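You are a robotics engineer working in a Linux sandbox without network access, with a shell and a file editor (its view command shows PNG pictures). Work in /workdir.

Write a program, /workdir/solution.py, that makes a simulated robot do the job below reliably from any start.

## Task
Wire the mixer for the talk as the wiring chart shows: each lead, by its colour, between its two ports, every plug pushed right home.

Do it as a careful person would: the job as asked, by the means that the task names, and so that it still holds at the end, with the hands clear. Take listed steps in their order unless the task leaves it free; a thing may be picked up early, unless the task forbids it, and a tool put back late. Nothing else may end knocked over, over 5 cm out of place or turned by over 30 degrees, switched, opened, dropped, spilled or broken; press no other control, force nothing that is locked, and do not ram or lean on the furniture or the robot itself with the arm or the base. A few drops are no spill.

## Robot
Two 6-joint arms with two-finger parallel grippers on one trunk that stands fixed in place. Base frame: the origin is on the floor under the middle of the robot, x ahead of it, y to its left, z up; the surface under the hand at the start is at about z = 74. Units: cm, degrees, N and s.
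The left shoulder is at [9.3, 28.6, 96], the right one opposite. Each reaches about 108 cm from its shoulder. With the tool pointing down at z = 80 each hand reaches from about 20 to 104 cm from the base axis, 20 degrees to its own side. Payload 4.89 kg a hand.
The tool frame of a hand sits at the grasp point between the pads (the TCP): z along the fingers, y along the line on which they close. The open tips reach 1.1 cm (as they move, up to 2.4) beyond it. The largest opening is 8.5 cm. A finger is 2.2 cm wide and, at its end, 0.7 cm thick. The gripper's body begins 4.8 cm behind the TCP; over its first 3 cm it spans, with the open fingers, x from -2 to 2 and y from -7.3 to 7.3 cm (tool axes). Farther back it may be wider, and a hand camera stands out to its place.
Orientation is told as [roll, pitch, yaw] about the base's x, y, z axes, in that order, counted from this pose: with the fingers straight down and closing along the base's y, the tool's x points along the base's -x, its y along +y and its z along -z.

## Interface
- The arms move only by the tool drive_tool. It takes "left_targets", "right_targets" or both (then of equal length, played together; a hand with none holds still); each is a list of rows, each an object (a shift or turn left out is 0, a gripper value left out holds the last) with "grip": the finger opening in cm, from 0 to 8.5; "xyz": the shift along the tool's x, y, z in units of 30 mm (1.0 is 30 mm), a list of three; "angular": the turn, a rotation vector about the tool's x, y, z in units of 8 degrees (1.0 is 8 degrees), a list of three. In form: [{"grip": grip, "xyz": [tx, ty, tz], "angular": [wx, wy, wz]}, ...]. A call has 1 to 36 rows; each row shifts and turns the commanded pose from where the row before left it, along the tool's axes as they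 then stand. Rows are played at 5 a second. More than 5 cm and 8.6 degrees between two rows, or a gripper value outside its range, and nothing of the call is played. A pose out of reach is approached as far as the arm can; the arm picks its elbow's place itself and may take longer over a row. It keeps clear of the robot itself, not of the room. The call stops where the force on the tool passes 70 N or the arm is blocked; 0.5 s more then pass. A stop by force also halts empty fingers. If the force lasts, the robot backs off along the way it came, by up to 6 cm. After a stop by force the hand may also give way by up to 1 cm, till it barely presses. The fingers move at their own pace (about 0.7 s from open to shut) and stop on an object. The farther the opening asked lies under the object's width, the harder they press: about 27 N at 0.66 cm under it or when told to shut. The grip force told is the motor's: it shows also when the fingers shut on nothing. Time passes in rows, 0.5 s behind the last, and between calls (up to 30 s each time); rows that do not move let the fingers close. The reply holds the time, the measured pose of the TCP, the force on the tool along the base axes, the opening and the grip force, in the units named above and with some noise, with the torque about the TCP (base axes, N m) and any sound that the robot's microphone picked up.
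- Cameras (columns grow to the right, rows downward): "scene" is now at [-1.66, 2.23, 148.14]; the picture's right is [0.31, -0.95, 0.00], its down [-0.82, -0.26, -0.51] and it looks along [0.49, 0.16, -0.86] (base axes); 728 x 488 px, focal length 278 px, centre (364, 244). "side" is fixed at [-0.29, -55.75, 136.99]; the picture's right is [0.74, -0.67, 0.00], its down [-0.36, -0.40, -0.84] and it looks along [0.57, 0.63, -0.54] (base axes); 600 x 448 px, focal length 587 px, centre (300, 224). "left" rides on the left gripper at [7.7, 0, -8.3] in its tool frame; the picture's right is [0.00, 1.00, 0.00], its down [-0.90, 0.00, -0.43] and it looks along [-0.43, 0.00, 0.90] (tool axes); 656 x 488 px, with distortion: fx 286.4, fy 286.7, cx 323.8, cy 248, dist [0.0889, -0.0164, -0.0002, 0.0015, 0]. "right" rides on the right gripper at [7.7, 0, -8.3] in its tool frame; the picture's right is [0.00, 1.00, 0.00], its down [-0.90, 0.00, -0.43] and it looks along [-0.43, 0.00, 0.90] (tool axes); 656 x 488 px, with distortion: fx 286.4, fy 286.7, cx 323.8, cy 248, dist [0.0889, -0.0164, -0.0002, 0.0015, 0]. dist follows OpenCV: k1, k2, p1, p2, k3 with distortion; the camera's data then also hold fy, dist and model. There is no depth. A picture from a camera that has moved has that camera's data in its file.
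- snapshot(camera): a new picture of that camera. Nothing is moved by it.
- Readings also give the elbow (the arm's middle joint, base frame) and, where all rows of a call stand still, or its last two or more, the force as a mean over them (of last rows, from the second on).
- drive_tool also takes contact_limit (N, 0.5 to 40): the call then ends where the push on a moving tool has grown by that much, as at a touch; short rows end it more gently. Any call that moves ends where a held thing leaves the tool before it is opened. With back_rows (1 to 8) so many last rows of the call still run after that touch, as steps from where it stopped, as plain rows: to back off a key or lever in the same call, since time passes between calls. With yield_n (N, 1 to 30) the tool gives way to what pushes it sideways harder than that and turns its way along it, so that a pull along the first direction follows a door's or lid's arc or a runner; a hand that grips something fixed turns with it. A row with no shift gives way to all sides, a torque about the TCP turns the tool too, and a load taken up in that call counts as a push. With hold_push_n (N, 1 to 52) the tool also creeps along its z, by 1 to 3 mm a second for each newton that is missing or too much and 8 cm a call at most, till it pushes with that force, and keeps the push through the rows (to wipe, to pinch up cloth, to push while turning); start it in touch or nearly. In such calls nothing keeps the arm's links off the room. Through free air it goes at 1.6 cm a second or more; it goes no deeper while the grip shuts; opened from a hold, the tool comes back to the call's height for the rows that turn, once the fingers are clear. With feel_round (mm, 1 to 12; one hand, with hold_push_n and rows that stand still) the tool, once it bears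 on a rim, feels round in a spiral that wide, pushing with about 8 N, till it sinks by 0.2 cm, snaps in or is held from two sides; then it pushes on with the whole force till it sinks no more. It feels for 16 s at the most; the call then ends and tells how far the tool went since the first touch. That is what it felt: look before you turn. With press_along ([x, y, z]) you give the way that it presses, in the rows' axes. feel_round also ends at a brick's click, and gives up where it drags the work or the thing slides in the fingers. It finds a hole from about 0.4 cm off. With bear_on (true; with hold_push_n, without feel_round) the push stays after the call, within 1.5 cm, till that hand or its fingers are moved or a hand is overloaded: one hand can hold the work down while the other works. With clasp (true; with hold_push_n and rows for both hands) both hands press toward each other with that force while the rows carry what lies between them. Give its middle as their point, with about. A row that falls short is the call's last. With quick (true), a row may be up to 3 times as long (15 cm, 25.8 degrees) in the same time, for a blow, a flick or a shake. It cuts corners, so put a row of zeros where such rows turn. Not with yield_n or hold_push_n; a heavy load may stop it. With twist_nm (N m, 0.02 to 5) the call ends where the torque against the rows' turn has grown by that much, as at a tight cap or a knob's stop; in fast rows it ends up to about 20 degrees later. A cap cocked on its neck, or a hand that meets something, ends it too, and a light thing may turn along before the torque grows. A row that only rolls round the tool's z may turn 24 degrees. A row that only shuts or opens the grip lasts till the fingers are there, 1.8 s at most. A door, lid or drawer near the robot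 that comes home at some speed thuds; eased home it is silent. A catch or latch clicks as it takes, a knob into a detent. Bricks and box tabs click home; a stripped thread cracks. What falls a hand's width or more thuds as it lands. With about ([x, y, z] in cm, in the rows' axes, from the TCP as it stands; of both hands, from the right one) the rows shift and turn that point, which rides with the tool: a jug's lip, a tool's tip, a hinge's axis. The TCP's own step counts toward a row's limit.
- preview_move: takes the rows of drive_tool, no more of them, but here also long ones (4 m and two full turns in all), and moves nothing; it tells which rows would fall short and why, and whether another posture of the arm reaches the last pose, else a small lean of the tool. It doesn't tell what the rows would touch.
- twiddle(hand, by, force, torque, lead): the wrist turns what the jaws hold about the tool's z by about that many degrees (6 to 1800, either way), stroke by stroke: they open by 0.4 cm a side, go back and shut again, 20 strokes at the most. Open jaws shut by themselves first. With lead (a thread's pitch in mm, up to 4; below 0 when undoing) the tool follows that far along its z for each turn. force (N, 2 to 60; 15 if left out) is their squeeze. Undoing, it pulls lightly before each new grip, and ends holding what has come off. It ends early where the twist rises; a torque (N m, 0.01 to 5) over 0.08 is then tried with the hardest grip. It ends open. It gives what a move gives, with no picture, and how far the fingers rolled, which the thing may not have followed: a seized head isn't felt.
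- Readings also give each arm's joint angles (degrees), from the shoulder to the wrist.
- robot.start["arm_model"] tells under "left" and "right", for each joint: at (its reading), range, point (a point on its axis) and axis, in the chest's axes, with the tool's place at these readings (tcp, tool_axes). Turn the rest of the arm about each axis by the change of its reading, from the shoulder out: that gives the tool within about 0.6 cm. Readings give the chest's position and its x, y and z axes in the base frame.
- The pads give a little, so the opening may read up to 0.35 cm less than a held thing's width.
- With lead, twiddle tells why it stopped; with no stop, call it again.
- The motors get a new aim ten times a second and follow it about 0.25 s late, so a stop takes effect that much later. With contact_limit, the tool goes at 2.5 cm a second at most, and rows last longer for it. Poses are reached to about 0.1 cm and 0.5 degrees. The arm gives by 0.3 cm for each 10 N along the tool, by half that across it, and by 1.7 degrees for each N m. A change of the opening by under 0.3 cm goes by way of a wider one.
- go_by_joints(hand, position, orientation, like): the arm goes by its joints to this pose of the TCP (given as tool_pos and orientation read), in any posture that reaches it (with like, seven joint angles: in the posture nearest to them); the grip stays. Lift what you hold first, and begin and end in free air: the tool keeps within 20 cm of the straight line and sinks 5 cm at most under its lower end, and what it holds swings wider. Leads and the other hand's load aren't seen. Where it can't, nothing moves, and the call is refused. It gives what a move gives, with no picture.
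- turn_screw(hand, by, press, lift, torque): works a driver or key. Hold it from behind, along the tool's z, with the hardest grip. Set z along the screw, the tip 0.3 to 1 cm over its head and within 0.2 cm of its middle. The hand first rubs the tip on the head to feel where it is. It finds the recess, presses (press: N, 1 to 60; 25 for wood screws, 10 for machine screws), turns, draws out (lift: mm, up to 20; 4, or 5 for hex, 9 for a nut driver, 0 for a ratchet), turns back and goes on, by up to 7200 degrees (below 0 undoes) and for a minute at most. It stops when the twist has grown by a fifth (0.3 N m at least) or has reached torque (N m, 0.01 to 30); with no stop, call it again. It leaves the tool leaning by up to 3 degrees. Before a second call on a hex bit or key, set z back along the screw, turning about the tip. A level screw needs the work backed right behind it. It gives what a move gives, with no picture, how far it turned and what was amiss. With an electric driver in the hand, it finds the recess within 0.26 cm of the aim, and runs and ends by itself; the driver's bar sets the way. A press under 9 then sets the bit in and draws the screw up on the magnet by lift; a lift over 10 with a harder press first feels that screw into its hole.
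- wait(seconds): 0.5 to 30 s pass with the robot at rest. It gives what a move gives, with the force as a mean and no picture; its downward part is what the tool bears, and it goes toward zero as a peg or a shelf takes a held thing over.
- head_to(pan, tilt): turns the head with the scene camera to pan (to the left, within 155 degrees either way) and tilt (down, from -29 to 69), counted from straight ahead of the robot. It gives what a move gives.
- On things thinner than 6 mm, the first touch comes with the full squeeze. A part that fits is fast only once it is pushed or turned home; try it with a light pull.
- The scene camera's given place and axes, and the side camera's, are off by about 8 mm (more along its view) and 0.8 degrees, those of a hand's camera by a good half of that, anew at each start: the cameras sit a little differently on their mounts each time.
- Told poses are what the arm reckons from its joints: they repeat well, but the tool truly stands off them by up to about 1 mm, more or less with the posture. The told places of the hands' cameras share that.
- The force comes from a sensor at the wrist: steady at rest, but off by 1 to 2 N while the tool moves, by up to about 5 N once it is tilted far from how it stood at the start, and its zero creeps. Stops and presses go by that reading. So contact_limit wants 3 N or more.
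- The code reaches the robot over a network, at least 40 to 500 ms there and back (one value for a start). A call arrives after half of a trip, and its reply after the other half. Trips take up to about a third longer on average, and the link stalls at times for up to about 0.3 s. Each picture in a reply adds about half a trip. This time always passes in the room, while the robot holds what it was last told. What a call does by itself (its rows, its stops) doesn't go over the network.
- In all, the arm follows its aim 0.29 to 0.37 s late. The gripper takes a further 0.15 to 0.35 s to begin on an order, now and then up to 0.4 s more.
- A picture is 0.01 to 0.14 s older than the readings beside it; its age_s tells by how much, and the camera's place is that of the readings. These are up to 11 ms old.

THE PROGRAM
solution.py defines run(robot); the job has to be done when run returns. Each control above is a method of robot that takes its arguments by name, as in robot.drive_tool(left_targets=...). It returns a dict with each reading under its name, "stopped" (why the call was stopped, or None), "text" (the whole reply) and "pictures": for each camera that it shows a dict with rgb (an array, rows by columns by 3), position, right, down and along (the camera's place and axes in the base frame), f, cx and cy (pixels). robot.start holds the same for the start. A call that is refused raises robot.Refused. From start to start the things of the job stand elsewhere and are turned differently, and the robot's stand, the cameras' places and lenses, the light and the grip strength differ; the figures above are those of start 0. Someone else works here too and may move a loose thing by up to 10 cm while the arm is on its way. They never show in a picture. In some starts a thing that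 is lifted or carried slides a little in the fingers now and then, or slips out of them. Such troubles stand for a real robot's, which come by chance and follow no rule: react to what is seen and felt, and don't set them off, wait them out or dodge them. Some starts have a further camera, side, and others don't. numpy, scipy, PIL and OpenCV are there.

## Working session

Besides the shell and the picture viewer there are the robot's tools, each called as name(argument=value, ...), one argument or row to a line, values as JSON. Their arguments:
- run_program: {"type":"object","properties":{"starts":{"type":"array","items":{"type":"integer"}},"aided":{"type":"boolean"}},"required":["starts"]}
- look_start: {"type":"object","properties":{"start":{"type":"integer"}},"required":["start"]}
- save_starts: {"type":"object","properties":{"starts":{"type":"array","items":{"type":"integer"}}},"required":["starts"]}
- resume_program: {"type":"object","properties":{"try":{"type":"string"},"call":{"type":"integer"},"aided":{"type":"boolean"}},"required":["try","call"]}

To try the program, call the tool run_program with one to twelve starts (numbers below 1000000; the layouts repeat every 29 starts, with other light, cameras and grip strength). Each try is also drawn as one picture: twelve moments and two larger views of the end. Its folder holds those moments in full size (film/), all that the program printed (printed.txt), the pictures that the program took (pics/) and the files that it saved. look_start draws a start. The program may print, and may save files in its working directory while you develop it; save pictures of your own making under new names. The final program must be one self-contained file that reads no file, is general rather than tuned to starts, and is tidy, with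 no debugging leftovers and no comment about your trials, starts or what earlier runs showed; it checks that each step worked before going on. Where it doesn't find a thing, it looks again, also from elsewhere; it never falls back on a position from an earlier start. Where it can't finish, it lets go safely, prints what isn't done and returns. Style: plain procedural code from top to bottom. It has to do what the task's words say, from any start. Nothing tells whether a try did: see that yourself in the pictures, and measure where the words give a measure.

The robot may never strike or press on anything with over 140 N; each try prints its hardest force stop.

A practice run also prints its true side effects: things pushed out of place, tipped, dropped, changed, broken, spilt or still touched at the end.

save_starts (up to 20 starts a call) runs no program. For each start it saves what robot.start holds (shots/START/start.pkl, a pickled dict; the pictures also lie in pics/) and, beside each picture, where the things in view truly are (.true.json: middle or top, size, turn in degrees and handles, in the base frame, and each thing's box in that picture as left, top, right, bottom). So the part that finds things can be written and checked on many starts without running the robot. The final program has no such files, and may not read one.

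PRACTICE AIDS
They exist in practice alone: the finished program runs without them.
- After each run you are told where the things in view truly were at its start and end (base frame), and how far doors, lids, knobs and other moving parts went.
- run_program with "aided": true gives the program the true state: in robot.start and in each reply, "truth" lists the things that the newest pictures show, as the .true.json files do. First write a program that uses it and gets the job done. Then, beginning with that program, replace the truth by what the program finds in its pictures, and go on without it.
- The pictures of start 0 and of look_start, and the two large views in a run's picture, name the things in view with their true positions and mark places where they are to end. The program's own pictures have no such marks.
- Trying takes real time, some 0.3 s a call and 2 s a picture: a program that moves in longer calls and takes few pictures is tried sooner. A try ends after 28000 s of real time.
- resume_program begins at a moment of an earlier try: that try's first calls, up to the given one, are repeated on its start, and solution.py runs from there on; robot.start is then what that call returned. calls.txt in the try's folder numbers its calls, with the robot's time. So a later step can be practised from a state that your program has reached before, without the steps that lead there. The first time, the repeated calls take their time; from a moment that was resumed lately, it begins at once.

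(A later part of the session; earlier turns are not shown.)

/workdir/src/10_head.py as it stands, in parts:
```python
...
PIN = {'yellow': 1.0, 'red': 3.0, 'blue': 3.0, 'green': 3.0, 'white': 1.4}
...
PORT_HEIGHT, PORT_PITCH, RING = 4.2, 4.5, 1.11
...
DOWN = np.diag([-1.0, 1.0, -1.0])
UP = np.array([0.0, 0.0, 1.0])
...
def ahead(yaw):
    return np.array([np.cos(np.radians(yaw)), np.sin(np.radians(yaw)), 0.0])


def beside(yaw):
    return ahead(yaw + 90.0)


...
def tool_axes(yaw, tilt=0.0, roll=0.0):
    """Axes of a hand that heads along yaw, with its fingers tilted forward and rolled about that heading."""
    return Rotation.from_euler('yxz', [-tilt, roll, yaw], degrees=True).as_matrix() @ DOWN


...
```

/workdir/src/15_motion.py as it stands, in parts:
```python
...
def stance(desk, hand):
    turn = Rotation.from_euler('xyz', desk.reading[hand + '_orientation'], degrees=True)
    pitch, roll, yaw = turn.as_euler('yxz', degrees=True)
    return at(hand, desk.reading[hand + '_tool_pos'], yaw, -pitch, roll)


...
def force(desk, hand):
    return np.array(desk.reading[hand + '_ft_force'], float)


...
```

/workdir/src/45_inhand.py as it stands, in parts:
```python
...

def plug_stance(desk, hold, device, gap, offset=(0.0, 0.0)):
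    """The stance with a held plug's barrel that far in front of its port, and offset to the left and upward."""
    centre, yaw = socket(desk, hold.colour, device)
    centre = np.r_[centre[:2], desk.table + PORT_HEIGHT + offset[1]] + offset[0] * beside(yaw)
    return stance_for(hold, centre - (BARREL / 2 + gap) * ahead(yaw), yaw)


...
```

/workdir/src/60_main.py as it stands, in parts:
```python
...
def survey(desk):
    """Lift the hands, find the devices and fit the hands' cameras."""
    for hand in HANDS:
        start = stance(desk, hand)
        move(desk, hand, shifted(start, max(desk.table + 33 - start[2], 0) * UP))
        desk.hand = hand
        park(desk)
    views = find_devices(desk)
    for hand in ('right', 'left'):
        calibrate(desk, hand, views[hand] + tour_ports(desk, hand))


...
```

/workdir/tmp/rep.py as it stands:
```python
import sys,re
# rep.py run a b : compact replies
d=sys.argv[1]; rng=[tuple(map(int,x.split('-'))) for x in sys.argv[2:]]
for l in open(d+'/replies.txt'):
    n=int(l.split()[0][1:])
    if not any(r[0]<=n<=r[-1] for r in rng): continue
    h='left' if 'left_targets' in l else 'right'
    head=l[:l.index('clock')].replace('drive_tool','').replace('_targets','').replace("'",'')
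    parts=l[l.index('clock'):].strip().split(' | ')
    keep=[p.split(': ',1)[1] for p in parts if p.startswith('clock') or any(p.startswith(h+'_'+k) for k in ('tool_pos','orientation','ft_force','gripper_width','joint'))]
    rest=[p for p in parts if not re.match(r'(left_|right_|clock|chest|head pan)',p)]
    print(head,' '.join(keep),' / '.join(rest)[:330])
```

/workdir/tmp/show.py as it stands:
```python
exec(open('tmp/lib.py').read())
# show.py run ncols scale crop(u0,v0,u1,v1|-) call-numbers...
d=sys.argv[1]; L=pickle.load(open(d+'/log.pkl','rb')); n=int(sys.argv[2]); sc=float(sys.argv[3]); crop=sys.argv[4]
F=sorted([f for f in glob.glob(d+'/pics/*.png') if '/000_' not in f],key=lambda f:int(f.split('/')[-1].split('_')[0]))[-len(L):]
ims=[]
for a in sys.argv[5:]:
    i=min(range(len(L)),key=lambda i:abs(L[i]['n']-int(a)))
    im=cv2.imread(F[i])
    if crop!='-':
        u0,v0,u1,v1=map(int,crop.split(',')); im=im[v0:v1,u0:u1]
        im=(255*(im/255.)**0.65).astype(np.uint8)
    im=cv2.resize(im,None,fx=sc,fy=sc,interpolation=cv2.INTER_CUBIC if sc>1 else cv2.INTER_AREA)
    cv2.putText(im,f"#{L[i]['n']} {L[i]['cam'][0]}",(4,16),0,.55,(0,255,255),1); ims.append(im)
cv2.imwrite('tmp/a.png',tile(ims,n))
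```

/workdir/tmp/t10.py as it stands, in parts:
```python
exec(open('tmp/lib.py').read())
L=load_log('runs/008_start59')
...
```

View /workdir/tmp/a.png

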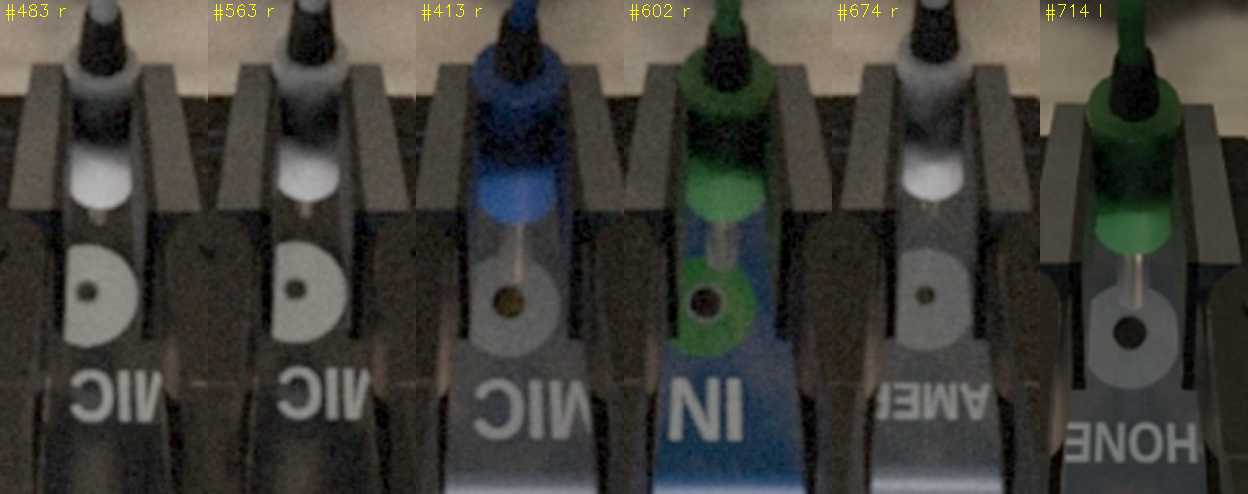

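```bash
cd /workdir && cat > tmp/ins.py <<'EOF'
exec(open('tmp/lib.py').read())
import re
def replies(d):
    R={}
    for l in open(d+'/replies.txt'):
        n=int(l.split()[0][1:]); r={}
        for p in l[l.index('clock'):].strip().split(' | '):
            if ': ' in p:
                k,v=p.split(': ',1)
                try: r[k]=eval(v)
                except Exception: r[k]=v
        R[n]=r
    return R
if __name__=='__main__':
  for d in sys.argv[1:]:
    R=replies(d); print(d)
    for l in open(d+'/notes.txt'):
        n=int(l.split('#')[1].split(']')[0]); w=l.split('] ',1)[1]
        nums=lambda key: np.array(eval(re.search(key+r' (\[[^\]]*\])',w).group(1)))
        if w.startswith('calibrate'): table=float(re.search(r' z (\S+)',w).group(1))-PORT_HEIGHT
        if w.startswith('pick'): hold=nums('hold'); hand=w.split()[2]; above=float(re.search(r'above (\S+)',w).group(1))
        if w.startswith('port'): m=re.search(r'(\[[^\]]*\]) (\S+)',w); port=np.array(eval(m.group(1))); yaw=float(m.group(2))
        if w.startswith('inhand'): ch=nums('change'); raw=nums('raw'); n0=n
        if ' home ' in w:
            col=w.split()[0]; rows=[]
            f0=np.array(R[n0+2][hand+'_ft_force'])
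            for k in range(n0+2,n):
                if k not in R: continue
                r=R[k]; A=Rotation.from_euler('xyz',r[hand+'_orientation'],degrees=True).as_matrix()@DOWN
                axis=ahead(0)@tool_axes(0,15)
                tip=np.array(r[hand+'_tool_pos'])+A@(hold+axis*(1.65+PIN[col]))
                e=(tip-np.r_[port[:2],table+PORT_HEIGHT])@np.transpose([ahead(yaw),beside(yaw),UP]); f=(np.array(r[hand+'_ft_force'])-f0)@np.transpose([ahead(yaw),beside(yaw),UP])
                if 0.45<e[0]<(1.7 if PIN[col]>2 else PIN[col]-0.3): rows.append(np.r_[e,f])
            m=np.mean(rows,0) if rows else np.zeros(6)
            L=1.65+PIN[col]
            print(f"{col:6s} {hand[0]} above {above:5.2f} dy {m[1]:5.2f} dz {m[2]:5.2f} F {m[4]:4.1f} {m[5]:4.1f} | free dy {m[1]+.02*m[4]:5.2f} dz {m[2]+.03*m[5]:5.2f} | vision y {-ch[1]:5.2f} z {ch[2]-np.radians(ch[3])*L:5.2f} pitch {ch[3]:5.1f} along {ch[0]:5.2f}", w.split()[2:4] if '(0.0, 0.0)' not in w else '', 'snap',w.split('SNAP')[0].split()[-1], w.split('SNAP')[1].strip())
EOF
python3 tmp/ins.py runs/009_start*
```

```text
runs/009_start59
blue   l above -0.03 dy -0.05 dz  0.41 F  1.6  2.4 | free dy -0.02 dz  0.48 | vision y -0.05 z  0.33 pitch  -3.6 along  0.06  snap 0.21:10(1,5) 10
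yellow l above -0.04 dy -0.05 dz -0.01 F -0.4  2.4 | free dy -0.06 dz  0.06 | vision y -0.05 z -0.06 pitch   0.2 along  0.03  snap -0.02:9(-1,5) 11
red    l above -0.02 dy -0.01 dz  0.10 F -0.4  2.5 | free dy -0.02 dz  0.18 | vision y -0.03 z -0.09 pitch   1.0 along -0.01  snap -0.02:9(0,4) 13
yellow l above -0.04 dy -0.00 dz  0.08 F  2.2  3.9 | free dy  0.04 dz  0.19 | vision y -0.04 z -0.06 pitch   0.2 along  0.03  snap -0.04:9(0,4) 11
red    r above -0.06 dy -0.10 dz  0.08 F -0.2  2.8 | free dy -0.10 dz  0.16 | vision y -0.11 z -0.12 pitch   0.6 along  0.05  snap 0.07:9(-0,6) 10
blue   r above -0.04 dy -0.08 dz  0.08 F -0.5  2.7 | free dy -0.09 dz  0.16 | vision y -0.14 z -0.13 pitch   1.1 along  0.01  snap 0.03:10(-1,4) 9
white  r above -0.03 dy -0.09 dz  0.05 F  0.6  3.6 | free dy -0.08 dz  0.16 | vision y -0.12 z -0.09 pitch  -0.3 along  0.12  snap 0.03:8(0,4) 9
green  r above -0.05 dy -0.11 dz  0.09 F -1.2  0.8 | free dy -0.14 dz  0.11 | vision y -0.09 z -0.16 pitch   0.7 along  0.07  snap 0.08:9(-0,5) 9
white  r above -0.03 dy -0.08 dz  0.06 F -2.0  4.0 | free dy -0.12 dz  0.17 | vision y -0.05 z -0.07 pitch  -0.2 along  0.07 ['(0.25,', '0.0)'] snap 0.07:10(0,4) 10
runs/009_start65
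blue   l above -0.03 dy -0.03 dz  0.12 F  0.5  2.9 | free dy -0.02 dz  0.21 | vision y -0.04 z -0.03 pitch   0.7 along -0.03  snap -0.02:9(-0,5) 10
yellow l above -0.02 dy -0.05 dz  0.06 F  1.2  3.9 | free dy -0.03 dz  0.18 | vision y -0.05 z -0.05 pitch   0.3 along  0.02  snap -0.10:9(-1,5) 9
red    l above -0.01 dy -0.02 dz  0.07 F  0.9  2.2 | free dy -0.00 dz  0.14 | vision y -0.07 z -0.09 pitch   1.4 along -0.06  snap 0.05:9(-0,7) 12
yellow l above -0.01 dy -0.04 dz  0.06 F  0.4  5.1 | free dy -0.03 dz  0.21 | vision y -0.01 z -0.05 pitch  -0.4 along  0.08  snap -0.06:9(0,5) 10
red    r above -0.03 dy  0.02 dz  0.10 F  1.0  2.0 | free dy  0.04 dz  0.16 | vision y  0.03 z -0.13 pitch   1.3 along -0.01  snap 0.16:10(-2,4) 13
blue   r above -0.03 dy  0.05 dz  0.10 F  0.7  1.2 | free dy  0.06 dz  0.14 | vision y  0.05 z -0.11 pitch   0.9 along  0.02  snap 0.17:10(-1,5) 11
white  r above -0.04 dy  0.06 dz  0.08 F -0.3  1.9 | free dy  0.06 dz  0.14 | vision y  0.11 z -0.08 pitch  -0.4 along  0.08  snap 0.22:9(1,7) 10
green  r above -0.05 dy  0.08 dz  0.07 F  0.9  1.9 | free dy  0.09 dz  0.13 | vision y  0.03 z -0.07 pitch   0.1 along  0.05  snap 0.42:9(0,6) 10
white  r above -0.04 dy  0.08 dz  0.06 F -0.5  3.1 | free dy  0.07 dz  0.15 | vision y  0.11 z  0.06 pitch  -2.4 along  0.10  snap 0.13:9(-1,5) 9
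green  l above -0.02 dy -0.01 dz  0.24 F  0.7 -0.0 | free dy -0.00 dz  0.24 | vision y -0.03 z  0.21 pitch  -1.5 along -0.05 ['(0.0,', '0.3)'] snap 0.24:12(0,5) 14
runs/009_start87
blue   l above -0.07 dy -0.03 dz  0.14 F  0.4  2.5 | free dy -0.02 dz  0.22 | vision y -0.05 z -0.12 pitch   1.4 along -0.04  snap 0.02:9(1,6) 11
yellow l above -0.05 dy -0.00 dz  0.02 F  0.2  2.8 | free dy  0.00 dz  0.10 | vision y -0.05 z -0.05 pitch   0.5 along  0.01  snap 0.07:11(-1,5) 13
yellow l above -0.06 dy -0.01 dz  0.06 F  0.7  4.0 | free dy  0.00 dz  0.18 | vision y -0.04 z -0.08 pitch   0.3 along  0.05  snap 0.10:9(-1,4) 14
red    l above -0.07 dy -0.04 dz  0.04 F  0.5  2.2 | free dy -0.03 dz  0.11 | vision y -0.09 z -0.10 pitch   1.2 along -0.03  snap -0.01:9(-0,4) 11
blue   r above -0.10 dy -0.15 dz  0.06 F -0.7  1.6 | free dy -0.16 dz  0.11 | vision y -0.13 z -0.26 pitch   1.8 along  0.05 ['(0.0,', '0.3)'] snap -0.14:15(1,3) 15
white  r above -0.09 dy -0.09 dz  0.11 F  0.6  2.6 | free dy -0.08 dz  0.19 | vision y -0.11 z -0.08 pitch   0.5 along  0.04  snap 0.20:11(-1,6) 14
green  r above -0.11 dy -0.21 dz  0.24 F -1.4 -0.0 | free dy -0.24 dz  0.24 | vision y -0.12 z  0.09 pitch  -1.9 along  0.12 ['(0.0,', '0.3)'] snap 1.13:12(1,8) 13
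white  r above -0.10 dy -0.10 dz  0.10 F -0.4  3.3 | free dy -0.10 dz  0.20 | vision y -0.08 z -0.01 pitch  -0.1 along  0.00  snap 0.20:9(1,5) 13
green  l above -0.07 dy -0.03 dz  0.13 F  0.4  3.1 | free dy -0.02 dz  0.23 | vision y -0.04 z -0.07 pitch   0.9 along -0.02  snap 0.02:9(0,4) 12
runs/009_start89
blue   l above -0.01 dy -0.05 dz  0.03 F  0.0  2.2 | free dy -0.05 dz  0.09 | vision y -0.04 z -0.11 pitch   1.2 along -0.02  snap -0.03:9(1,5) 11
red    l above  0.00 dy -0.04 dz  0.05 F -0.5  0.1 | free dy -0.05 dz  0.05 | vision y -0.07 z -0.15 pitch   1.6 along -0.03  snap 0.03:9(-0,6) 9
yellow l above -0.02 dy -0.05 dz  0.08 F  1.6  3.6 | free dy -0.01 dz  0.18 | vision y -0.06 z  0.09 pitch  -2.6 along  0.08  snap 0.13:9(2,6) 9
red    l above  0.00 dy -0.07 dz  0.10 F  1.0  2.4 | free dy -0.05 dz  0.17 | vision y -0.06 z -0.02 pitch   0.7 along -0.05  snap -0.13:9(1,4) 9
blue   r above  0.03 dy  0.08 dz  0.08 F -0.1  1.6 | free dy  0.08 dz  0.13 | vision y  0.05 z -0.19 pitch   0.9 along  0.07  snap 0.19:10(-1,6) 14
green  r above  0.02 dy  0.07 dz  0.09 F  0.3  2.4 | free dy  0.08 dz  0.16 | vision y  0.03 z -0.17 pitch   0.3 along  0.11  snap 0.14:9(1,5) 11
white  r above  0.03 dy  0.07 dz  0.07 F  0.1  3.3 | free dy  0.07 dz  0.17 | vision y  0.12 z -0.13 pitch  -0.5 along  0.12  snap 0.05:9(1,5) 9
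white  r above  0.03 dy -0.04 dz  0.13 F  0.1  3.9 | free dy -0.04 dz  0.25 | vision y  0.10 z -0.01 pitch  -3.1 along  0.19  snap 0.06:14(-2,5) 14
green  l above  0.01 dy -0.04 dz  0.05 F  0.1  1.9 | free dy -0.04 dz  0.10 | vision y -0.04 z -0.09 pitch   0.5 along  0.04  snap -0.09:9(0,4) 9
```

```bash
cd /workdir && for s in 59 65 89; do echo == $s; grep -v " port \|inhand\| home \|clean True\|calibrate\|{'mixer" runs/009_start$s/notes.txt | cut -c1-260 | grep -v "] pick" | tail -n 32; done
```

```text
== 59
[100s #49] search blue [([54.9, -20.1], -88, 1.07), ([54.2, 32.4], 88, 1.03)]
[106s #51] shift blue [54.16, 32.54, 74.61] 90.0 to [51.16, 37.04, 74.61] 90.0
[196s #107] search yellow [([49.2, -21.3], -98, 1.18), ([50.9, 30.9], 90, 1.1)]
[252s #140] search red [([40.2, -22.2], -88, 1.12), ([40.1, 29.6], 82, 1.06)]
[313s #180] search yellow [([47.7, -4.3], -88, 1.21)]
[317s #182] inspect yellow [47.78, -4.37, 74.61] -88.5 1.2100000381469727 clean False 0.5899999737739563
[317s #182] shift yellow [47.78, -4.37, 74.61] -88.5 to [43.28, -4.49, 74.61] -88.5
[394s #227] search red [([40.1, -9.4], -92, 1.24)]
[460s #270] search blue [([54.3, -14.6], -70, 1.14)]
[464s #272] shift blue [54.29, -14.84, 74.61] -70.5 to [48.13, -15.43, 74.61] -70.5
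[556s #328] search green [([34.3, -18.2], -102, 1.2), ([44.0, 32.7], 94, 1.06)]
[559s #330] search white [([52.3, -31.6], -90, 1.18), ([46.4, 21.1], 90, 1.04)]
[559s #330] search white [([52.3, -31.6], -90, 1.18), ([46.4, 21.1], 90, 1.04)]
[564s #332] shift white [52.14, -31.38, 74.61] -91.5 to [49.14, -31.3, 74.61] -91.5
[622s #353] drawn out [36.67, -62.58, 88.15, -90.1, 14.6, -0.39] None [36.67, -62.58, 88.18, -90.28, 14.7, -0.29]
[670s #383] search green [([34.2, -18.3], -102, 1.19), ([43.9, 32.7], 96, 1.05)]
[732s #423] search white [([43.4, -12.4], 88, 1.14)]
[788s #448] white mixer (0.0, 0.0) missed -1.70:1(-0,-0) -1.59:1(0,-0) -1.38:0(0,1) -1.23:2(-0,1) -1.12:4(-1,1) -1.06:7(-1,2)
[799s #459] white mixer (0.0, -0.3) missed -1.71:-0(-0,0) -1.61:-0(0,0) -1.41:-0(0,-0) -1.30:0(0,0) -1.18:4(-0,-0) -1.16:9(-1,1)
[811s #471] white mixer (0.0, 0.3) missed -1.69:-1(-1,1) -1.47:-0(0,0) -1.28:-1(-0,1) -1.22:0(0,2) -1.18:5(-0,2) -1.17:9(-0,2)
[845s #502] search green [([41.5, 23.7], 94, 0.8)]
[863s #509] TROUBLE green mixer the green plug is not where it was seen
[920s #536] search green []
[920s #536] TROUBLE green mixer found no loose green plug
[969s #562] search green []
[969s #562] TROUBLE green mixer found no loose green plug
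[1019s #588] search green []
[1019s #588] TROUBLE green mixer found no loose green plug
[1067s #614] search green []
[1067s #614] TROUBLE green mixer found no loose green plug
[1118s #640] search green []
[1118s #640] TROUBLE green mixer found no loose green plug
== 65
[112s #50] search yellow [([45.5, -21.7], -88, 1.13), ([44.9, 30.8], 90, 1.07)]
[112s #50] search red [([32.5, 18.7], 100, 1.2), ([42.4, -32.7], -80, 1.16)]
[112s #50] search blue [([50.9, -20.8], -88, 1.15), ([50.8, 31.7], 88, 1.11)]
[112s #50] search blue [([50.9, -20.8], -88, 1.15), ([50.8, 31.7], 88, 1.11)]
[118s #52] shift blue [50.82, 31.88, 74.6] 90.0 to [47.82, 27.38, 74.6] 90.0
[150s #66] inspect blue [47.33, 29.4, 74.6] 88.5 1.1399999856948853 clean False 0.17000000178813934
[150s #66] shift blue [47.33, 29.4, 74.6] 88.5 to [38.37, 31.14, 74.6] 88.5
[250s #121] search yellow [([45.5, -21.7], -88, 1.11), ([45.0, 30.8], 92, 1.06)]
[315s #155] search red [([32.5, 18.8], 102, 1.2), ([42.4, -32.7], -80, 1.15)]
[388s #196] search yellow [([43.5, -1.7], -82, 1.14)]
[393s #198] inspect yellow [43.59, -1.74, 74.6] -82.5 1.090000033378601 clean False 1.1799999475479126
[393s #198] shift yellow [43.59, -1.74, 74.6] -82.5 to [48.05, -1.15, 74.6] -82.5
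[483s #243] search red [([38.6, -7.5], -87, 1.2)]
[564s #287] search blue [([50.2, -17.5], -70, 1.19)]
[568s #289] shift blue [50.21, -17.67, 74.6] -72.0 to [45.93, -19.06, 74.6] -72.0
[674s #345] search green [([33.7, -25.6], -84, 1.15), ([36.2, 26.9], 90, 1.01)]
[674s #345] search white [([41.8, 28.1], 90, 1.25), ([42.5, -24.5], -90, 0.96)]
[674s #345] search white [([41.8, 28.1], 90, 1.25), ([42.5, -24.5], -90, 0.96)]
[712s #354] drawn out [34.02, -58.26, 88.15, -90.1, 15.0, 0.0] None [34.09, -58.47, 87.85, -90.07, 14.9, 0.1]
[767s #384] search green [([33.8, -25.5], -84, 1.18), ([36.0, 26.9], 92, 1.0)]
[842s #428] search white [([38.6, -6.7], 92, 0.97)]
[864s #435] TROUBLE white mixer the white plug is not where it was seen
[872s #437] search white [([38.6, -6.7], 90, 0.99)]
[895s #444] TROUBLE white mixer the white plug is not where it was seen
[902s #446] search white [([38.6, -6.7], 92, 0.99)]
[907s #448] inspect white [38.6, -6.7, 74.6] 91.5 0.8600000143051147 clean False 0.4000000059604645
[907s #448] shift white [38.6, -6.7, 74.6] 91.5 to [41.56, -5.12, 74.6] 91.5
[1000s #497] search green [([36.1, 27.3], 92, 1.03)]
[1011s #500] inspect green [36.08, 27.68, 74.6] 93.0 1.0700000524520874 clean False 1.0
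[1011s #500] shift green [36.08, 27.68, 74.6] 93.0 to [40.73, 24.92, 74.6] 93.0
[1088s #534] green mixer (0.0, 0.0) missed -3.30:0(-0,0) -3.10:0(-0,-0) -2.95:0(0,0) -2.82:0(-0,0) -2.68:2(-0,1) -2.61:6(2,2) -2.58:9(1,4)
[1100s #544] green mixer (0.0, -0.3) missed -3.24:-0(0,0) -3.12:0(-1,-0) -2.93:0(-0,0) -2.80:0(-1,0) -2.78:4(-1,-1) -2.77:8(-0,0)
== 89
[542s #287] stopped stopped in row 1 (left hand): the force on the tool changed by as much as was asked; the commanded pose now lies on the row's line, as far along as the tool got [51.76, 38.42, 76.72, 32.9, -0.5, 0.2] [-3.9, -2.2, -2.2]
[542s #287] TROUBLE yellow yellow the yellow lead is caught
[543s #288] stopped stopped in row 1 (left hand): the force on the tool changed by as much as was asked; the commanded pose now lies on the row's line, as far along as the tool got [51.81, 38.4, 76.74, 32.8, 0.0, -0.1] [-3.6, -1.7, -2.6]
[551s #294] search yellow [([46.6, 9.2], -86, 1.2), ([53.9, 40.1], 30, 0.93)]
[554s #296] inspect yellow [53.31, 39.02, 74.54] 30.0 0.8500000238418579 clean False 2.0
[554s #296] shift yellow [53.31, 39.02, 74.54] 30.0 to [50.85, 46.26, 74.54] 30.0
[570s #304] stopped stopped in row 1 (left hand): the force on the tool changed by as much as was asked; the commanded pose now lies on the row's line, as far along as the tool got [51.81, 38.29, 76.69, 30.2, -0.5, 0.1] [-3.5, -2.1, -2.9]
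[570s #304] TROUBLE yellow yellow the yellow lead is caught
[571s #305] stopped stopped in row 1 (left hand): the force on the tool changed by as much as was asked; the commanded pose now lies on the row's line, as far along as the tool got [51.72, 38.25, 76.73, 30.3, -0.5, 0.1] [-4.4, -3.0, -2.3]
[580s #311] search yellow [([46.6, 9.1], -84, 1.21), ([53.7, 39.7], 27, 0.86)]
[583s #313] inspect yellow [53.24, 38.67, 74.54] 28.5 0.8399999737739563 clean False 2.0899999141693115
[583s #313] shift yellow [53.24, 38.67, 74.54] 28.5 to [50.98, 45.97, 74.54] 28.5
[612s #327] inspect yellow [49.73, 45.1, 74.54] 25.5 0.8100000023841858 clean False 1.7899999618530273
[612s #327] shift yellow [49.73, 45.1, 74.54] 25.5 to [47.14, 50.52, 74.54] 25.5
[627s #335] stopped stopped in row 1 (left hand): the force on the tool changed by as much as was asked; the commanded pose now lies on the row's line, as far along as the tool got [48.3, 44.43, 76.73, 25.7, -0.2, -0.1] [-2.6, -1.5, -3.5]
[627s #335] TROUBLE yellow yellow the yellow lead is caught
[628s #336] stopped stopped in row 1 (left hand): the force on the tool changed by as much as was asked; the commanded pose now lies on the row's line, as far along as the tool got [48.26, 44.45, 77.3, 25.7, -0.5, -0.2] [-4.6, -2.7, -1.2]
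[636s #342] search yellow [([46.4, 8.8], -84, 1.18), ([46.1, 44.9], -142, 0.85)]
[641s #344] inspect yellow [46.47, 8.86, 74.54] -84.0 1.190000057220459 clean False 0.25999999046325684
[641s #344] shift yellow [46.47, 8.86, 74.54] -84.0 to [50.95, 9.33, 74.54] -84.0
[718s #391] search red [([36.1, -5.2], -100, 1.23)]
[785s #433] search blue [([56.1, -18.7], -69, 1.1)]
[794s #436] shift blue [56.32, -18.98, 74.54] -69.0 to [54.06, -21.46, 74.54] -69.0
[890s #493] search green [([42.0, 26.7], 70, 1.18), ([50.2, -24.0], -69, 1.12)]
[890s #493] search white [([48.4, -32.1], -66, 1.19), ([44.7, 18.8], 69, 1.01)]
[890s #493] search green [([42.0, 26.7], 70, 1.18), ([50.2, -24.0], -69, 1.12)]
[957s #538] search white [([48.5, -32.2], -64, 1.17), ([44.7, 18.9], 70, 1.03)]
[990s #547] drawn out [39.26, -58.24, 88.16, -90.07, 15.1, 0.1] None [39.13, -58.34, 87.99, -90.05, 14.8, 0.19]
[1034s #575] search white [([51.7, -9.2], 21, 1.19)]
[1094s #615] search green [([42.5, 26.6], 76, 1.18)]
[1102s #618] inspect green [42.24, 26.9, 74.54] 76.5 1.1399999856948853 clean False 0.4399999976158142
[1102s #618] shift green [42.24, 26.9, 74.54] 76.5 to [36.4, 28.3, 74.54] 76.5
```

```bash
cd /workdir && grep -n "" runs/009_start89/notes.txt | sed -n 18,48p | cut -c1-520; python3 tmp/show.py runs/009_start89 3 0.64 - 150 190 230 280 296 313 327 342 344
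```

```text
18:[205s #108] inspect red [45.19, 35.23, 74.54] 78.0 1.1399999856948853 clean True 0.0
19:[217s #114] pick red left [45.04, 34.52, 76.58, 78.0, 15.0, 0.0] above 0.0 width 1.4 F [1.4, 0.2, 0.7] hold [-0.21, 0.0, 2.19]
20:[224s #116] port red red [58.64, 32.8, 78.14] -6.0 moved [0.03, -0.01, 0.0]
21:[230s #118] inhand red left raw [1.66, 0.7, 1.43, -1.27] clear [0.41999998688697815, 0.4399999976158142] change [-0.03, 0.07, -0.02, 1.63]
22:[251s #140] red red (0.0, 0.0) home -3.27:-0(0,-0) -3.17:0(0,-0) -2.93:-0(-0,0) -2.84:0(-0,-0) -2.59:0(-1,-0) -2.50:-0(-1,-0) -2.20:0(-0,-0) -1.92:1(-0,-0) -1.75:4(-1,0) -1.37:2(-0,1) -1.18:4(-1,2) -1.13:5(0,3) -1.03:8(0,4) -0.94:10(0,4) -0.73:9(1,2) -0.55:9(0,4) -0.34:9(-0,4) -0.15:9(-0,3) 0.03:9(-0,6) SNAP 9
23:[264s #149] search yellow [([40.2, 26.8], 116, 1.2), ([51.7, -24.3], -69, 1.14)]
24:[270s #151] inspect yellow [40.17, 26.79, 74.54] 115.5 1.190000057220459 clean False 0.5600000023841858
25:[270s #151] shift yellow [40.17, 26.79, 74.54] 115.5 to [37.46, 25.5, 74.54] 115.5
26:[282s #157] pick yellow left [39.61, 27.96, 76.38, 115.5, 0.0, 0.0] above 0.01 width 1.12 F [0.4, 0.3, 0.5] hold [1.29, 0.0, 1.91]
27:[297s #165] inspect yellow [37.6, 25.91, 74.54] 126.0 1.1799999475479126 clean True 0.0
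28:[309s #171] pick yellow left [38.05, 25.29, 76.58, 126.0, 15.0, 0.0] above 0.01 width 1.12 F [0.1, -0.5, 1.1] hold [-0.09, 0.0, 2.3]
29:[320s #173] port yellow yellow [56.23, 41.38, 78.14] -34.5 moved [0.03, -0.05, 0.0]
30:[326s #175] inhand yellow left raw [1.64, 1.41, 0.49, 9.0] clear [0.3700000047683716, 0.4300000071525574] change [0.22, 0.05, -0.11, -5.91]
31:[329s #176] stopped stopped in row 6 (left hand): the force on the tool changed by as much as was asked; the commanded pose now lies on the row's line, as far along as the tool got [52.7, 43.73, 80.31, -34.72, 15.0, 0.29] [-0.4, 0.3, -0.3]
32:[329s #176] TROUBLE yellow yellow the yellow lead is caught
33:[355s #184] search yellow [([37.1, 26.9], 98, 1.19), ([49.4, -1.4], -80, 1.01)]
34:[360s #186] inspect yellow [37.03, 27.19, 74.54] 96.0 1.1799999475479126 clean False 0.8500000238418579
35:[360s #186] shift yellow [37.03, 27.19, 74.54] 96.0 to [29.89, 23.42, 74.54] 96.0
36:[373s #192] pick yellow left [37.19, 25.7, 76.38, 96.0, 0.0, 0.0] above 0.0 width 1.08 F [-0.5, -0.5, 0.8] hold [-1.51, -0.0, 1.91]
37:[389s #200] inspect yellow [29.82, 23.28, 74.54] 91.5 1.059999942779541 clean False 1.0099999904632568
38:[389s #200] shift yellow [29.82, 23.28, 74.54] 91.5 to [34.2, 27.89, 74.54] 91.5
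39:[402s #206] pick yellow left [29.85, 22.28, 76.38, 91.5, 0.0, 0.0] above 0.01 width 1.08 F [-0.2, -0.5, 0.3] hold [-1.0, 0.0, 2.01]
40:[418s #214] inspect yellow [33.78, 27.35, 74.54] 72.0 1.1699999570846558 clean False 0.9200000166893005
41:[431s #220] pick yellow left [33.54, 26.63, 76.58, 72.0, 15.0, 0.0] above -0.01 width 1.15 F [0.7, -0.7, 0.3] hold [-0.13, 0.0, 2.32]
42:[449s #224] port yellow yellow [56.25, 41.31, 78.14] 30.0 moved [0.02, -0.07, 0.0]
43:[455s #226] inhand yellow left raw [0.33, 5.34, 0.67, 16.4] clear [0.30000001192092896, 0.4300000071525574] change [0.41, 0.03, -0.3, -8.27]
44:[478s #249] yellow yellow (0.0, 0.0) stuck -1.30:-0(-0,0) -1.16:0(0,1) -0.91:1(-0,0) -0.77:0(0,0) -0.63:1(-0,0) -0.37:0(0,0) -0.34:1(2,1) -0.16:2(-1,1) -0.07:5(1,1) -0.02:7(-1,2) 0.11:9(0,4) 0.32:9(1,4) 0.47:10(0,5) 0.58:12(-1,8) 0.81:11(0,8) 0.94:12(0,8) 1.04:14(1,11) 1.31:13(-1,10) 1.39:14(-1,12) 1.58:10(0,8) 1.69:14(1,11)
45:[484s #253] TROUBLE yellow yellow the yellow plug did not go home
46:[485s #254] stopped stopped in row 1 (left hand): the force on the tool changed by as much as was asked; the commanded pose now lies on the row's line, as far along as the tool got [52.39, 39.01, 80.19, 30.4, 14.9, 0.0] [-3.7, -0.9, 0.3]
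47:[492s #260] search yellow [([46.7, 9.2], -86, 1.19), ([54.2, 40.5], 26, 0.99)]
48:[496s #262] inspect yellow [53.96, 39.55, 74.54] 27.0 0.8600000143051147 clean False 1.9600000381469727
```

View /workdir/tmp/a.png

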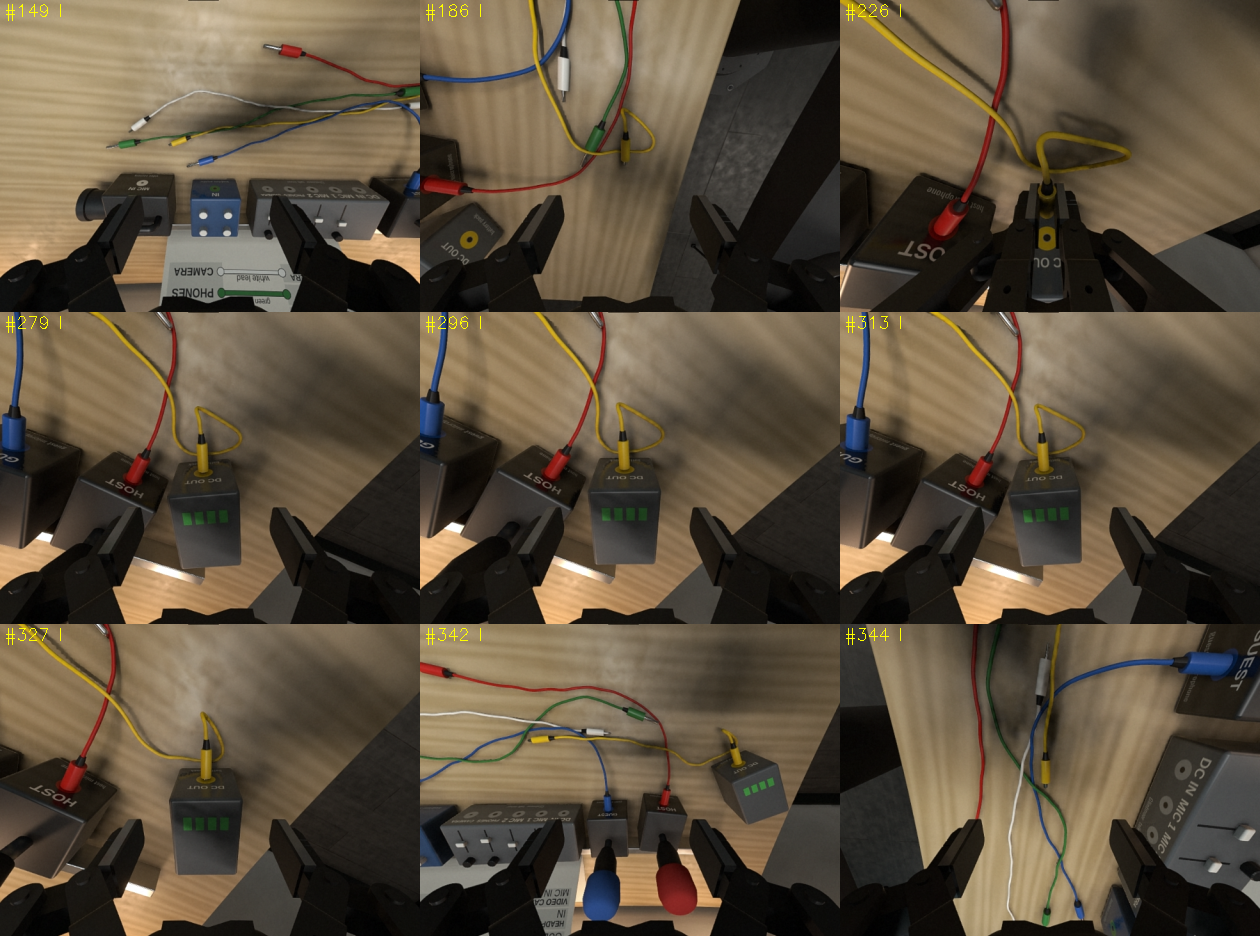

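```bash
cd /workdir && head -4 runs/009_start89/notes.txt | cut -c1-300; grep -c snap runs/009_start89/replies.txt; python3 tmp/rep.py runs/009_start89 238-259 | sed 's/left joints allow a turn about the tool.s z of: [^]]*]//' | cut -c1-260; python3 tmp/show.py runs/009_start89 3 2.6 244,180,404,400 173 175 226
```

```text
[63s #28] calibrate right [0.37, -0.16, 0.57] [0.18, 0.54, -0.05] z 78.29 n {'mixer': 41, 'yellow': 2, 'red': 2, 'blue': 6, 'green': 6, 'white': 4} res 0.1 0.38
[63s #28] {'mixer': ([61.16, 2.96], 0.1), 'yellow': ([56.36, 41.37], 29.0), 'red': ([58.77, 32.7], -7.5), 'blue': ([60.18, 21.22], 1.5), 'green': ([61.17, -17.01], 0.0), 'white': ([59.77, -31.96], -1.5)}
[92s #45] calibrate left [-0.01, -0.16, -0.63] [0.32, 0.41, -0.14] z 78.14 n {'mixer': 41, 'yellow': 5, 'red': 5, 'blue': 7, 'green': 5, 'white': 2} res 0.09 0.26
[92s #45] {'mixer': ([60.92, 3.08], -0.0), 'yellow': ([56.2, 41.43], 29.5), 'red': ([58.61, 32.81], -6.5), 'blue': ([59.95, 21.32], 1.5), 'green': ([60.92, -16.89], 0.0), 'white': ([59.5, -31.76], -1.5)}
10
#238  {left: 1}  468.0 [53.84, 39.89, 80.34] [-0.1, -14.7, 30.3] [-4.9, -4.4, 1.2] 1.12 [-11.3, 18.3, 0.0, 135.0, 167.3, 94.6, 18.4] 
#239  {left: 1}  469.0 [53.96, 39.95, 80.34] [0.0, -14.8, 30.3] [-7.0, -4.1, 3.3] 1.12 [-11.3, 18.5, 0.0, 134.8, 167.3, 94.7, 18.5] 
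#240  {left: 1}  469.9 [54.14, 40.05, 80.32] [0.0, -14.8, 30.3] [-7.9, -3.7, 3.3] 1.12 [-11.4, 18.7, 0.0, 134.6, 167.3, 94.7, 18.4] 
#241  {left: 1}  470.9 [54.29, 40.1, 80.31] [-0.1, -14.9, 30.3] [-8.2, -4.5, 4.2] 1.12 [-11.4, 18.8, 0.0, 134.4, 167.3, 94.7, 18.3] 
#242  {left: 1}  471.8 [54.36, 40.19, 80.28] [-0.1, -15.0, 30.3] [-8.7, -6.6, 7.3] 1.12 [-11.5, 19.0, 0.0, 134.3, 167.6, 94.7, 18.2] 
#243  {left: 1}  472.7 [54.58, 40.28, 80.27] [-0.1, -15.1, 30.3] [-9.2, -4.9, 7.1] 1.12 [-11.6, 19.2, 0.0, 134.0, 167.5, 94.7, 18.1] 
#244  {left: 1}  473.7 [54.7, 40.32, 80.26] [-0.1, -15.1, 30.3] [-9.4, -5.5, 7.3] 1.12 [-11.6, 19.3, 0.0, 133.9, 167.6, 94.7, 18.0] 
#245  {left: 1}  474.6 [54.78, 40.38, 80.24] [-0.1, -15.1, 30.3] [-12.1, -6.0, 10.7] 1.12 [-11.6, 19.4, 0.0, 133.8, 167.6, 94.7, 18.0] 
#246  {left: 1}  475.6 [55.03, 40.49, 80.2] [-0.1, -15.2, 30.3] [-10.2, -6.8, 9.7] 1.12 [-11.7, 19.7, 0.0, 133.5, 167.6, 94.7, 17.9] 
#247  {left: 1}  476.5 [55.1, 40.53, 80.18] [-0.1, -15.2, 30.2] [-11.2, -7.3, 11.2] 1.12 [-11.8, 19.8, 0.0, 133.4, 167.6, 94.7, 17.9] 
#248  {left: 1}  477.4 [55.27, 40.62, 80.19] [0.0, -15.1, 30.3] [-8.4, -4.7, 7.6] 1.12 [-11.8, 19.9, 0.0, 133.0, 167.3, 94.7, 17.9] 
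#249  {left: 1}  478.4 [55.36, 40.68, 80.18] [0.0, -15.1, 30.3] [-11.6, -5.5, 10.5] 1.12 [-11.8, 20.1, 0.0, 132.9, 167.3, 94.7, 17.9] 
#250  {left: 1}  479.3 [55.37, 40.69, 80.18] [-0.1, -15.0, 30.2] [-7.2, -5.0, 5.8] 1.12 [-11.9, 20.0, 0.0, 132.9, 167.2, 94.6, 17.7] 
#251  {left: 1}  480.3 [55.36, 40.7, 80.19] [-0.1, -15.0, 30.2] [-0.1, -2.7, -0.2] 1.12 [-12.0, 20.0, 0.0, 132.9, 167.3, 94.5, 17.7] 
#252  {left: 1}  481.2 [55.37, 40.69, 80.18] [-0.1, -15.1, 30.3] [0.3, -0.8, -0.5] 1.12 [-11.9, 20.0, 0.0, 132.9, 167.3, 94.6, 17.8] 
#253  {left: 9}  483.8 [52.64, 39.06, 80.19] [-0.1, -15.4, 30.4] [5.2, 2.8, -1.4] 1.12 [-10.3, 17.7, 0.0, 137.1, 169.3, 95.2, 19.4] 
#254  {left: 16, contact_limit: 5.0}  485.0 [52.39, 39.01, 80.19] [0.0, -14.9, 30.4] [-3.7, -0.9, 0.3] 1.12 [-10.3, 17.4, 0.0, 137.2, 168.7, 95.0, 19.4]  / stopped in row 1 (left hand): the force on the tool changed by as much as was asked; the commanded pose 
#255  {left: 5, contact_limit: 5.0}  486.1 [52.39, 39.01, 80.18] [-0.1, -15.1, 30.4] [-0.4, 0.1, 0.4] 1.12 [-10.3, 17.4, 0.0, 137.3, 169.0, 95.1, 19.4]  / stopped in row 2 (left hand): the force on the tool changed by as much as was asked; the commanded pose n
#256  {left: 1}  487.0 [52.39, 39.01, 80.18] [-0.1, -15.0, 30.4] [0.1, 0.4, -2.8] 1.12 [-10.3, 17.4, 0.0, 137.2, 168.8, 95.0, 19.4] 
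#257  {left: 2}  488.5 [52.44, 39.01, 80.29] [-0.1, -15.0, 30.4] [0.5, -0.2, 0.0] 2.12 [-10.3, 17.3, 0.0, 137.1, 168.5, 95.0, 19.4] 
#258  {left: 3}  489.9 [52.42, 39.0, 86.24] [-0.1, -15.0, 30.4] [0.8, 0.2, -0.6] 2.12 [-10.3, 7.4, 0.0, 134.7, 156.3, 95.0, 19.4] 
#259  {left: 5}  492.3 [46.99, 25.07, 101.97] [0.0, 0.3, 0.1] [-0.6, -0.6, 0.1] 8.53 [4.8, -6.7, 0.0, 114.5, 107.5, 89.9, 5.0] 
```

View /workdir/tmp/a.png

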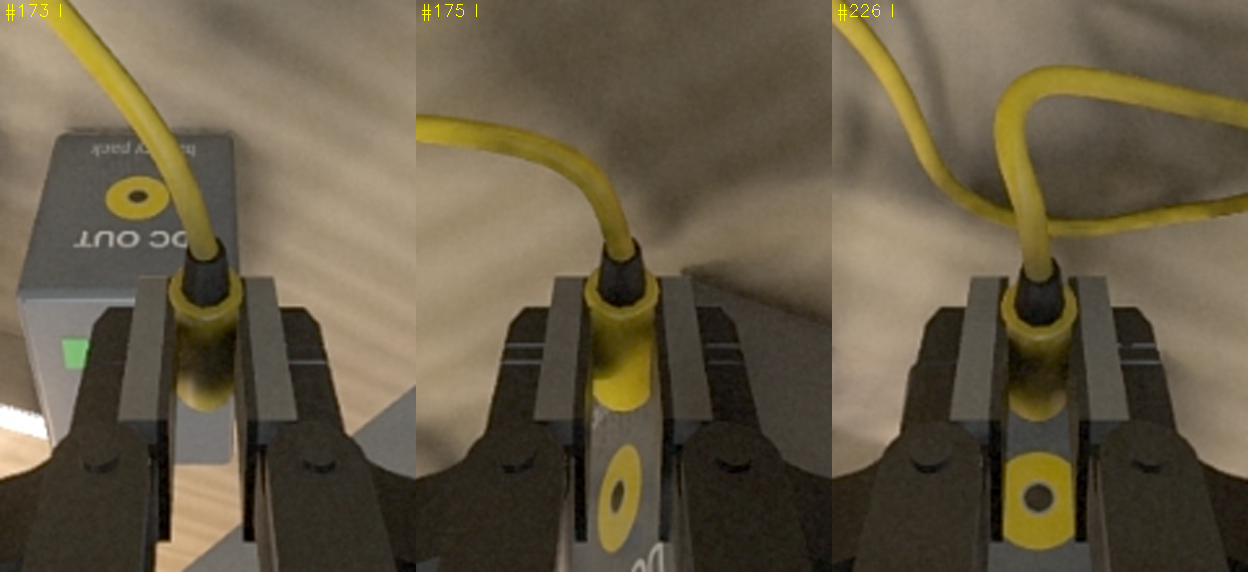

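```bash
cd /workdir && python3 tmp/show.py runs/009_start59 4 0.9 164,0,514,300 502 505 507 509; cp tmp/a.png tmp/b.png; python3 tmp/show.py runs/009_start65 4 0.9 164,0,514,300 428 431 433 435;  python3 -c "
import cv2,numpy as np
cv2.imwrite('tmp/a.png',np.vstack([cv2.imread('tmp/b.png'),cv2.imread('tmp/a.png')]))"; grep -n snap runs/009_start89/replies.txt | cut -c1-60
```

```text
70:#96 drive_tool {'left_targets': 1} clock: 186.4 | left_to
108:#139 drive_tool {'left_targets': 1} clock: 250.5 | left_
268:#320 drive_tool {'left_targets': 5, 'contact_limit': 5.0
323:#381 drive_tool {'left_targets': 1} clock: 706.3 | left_
361:#423 drive_tool {'left_targets': 1} clock: 772.1 | left_
414:#482 drive_tool {'right_targets': 1} clock: 875.3 | left
454:#527 drive_tool {'right_targets': 1} clock: 943.0 | left
488:#566 drive_tool {'right_targets': 1} clock: 1024.5 | lef
521:#603 drive_tool {'right_targets': 1} clock: 1078.3 | lef
576:#664 drive_tool {'left_targets': 1} clock: 1188.3 | left
```

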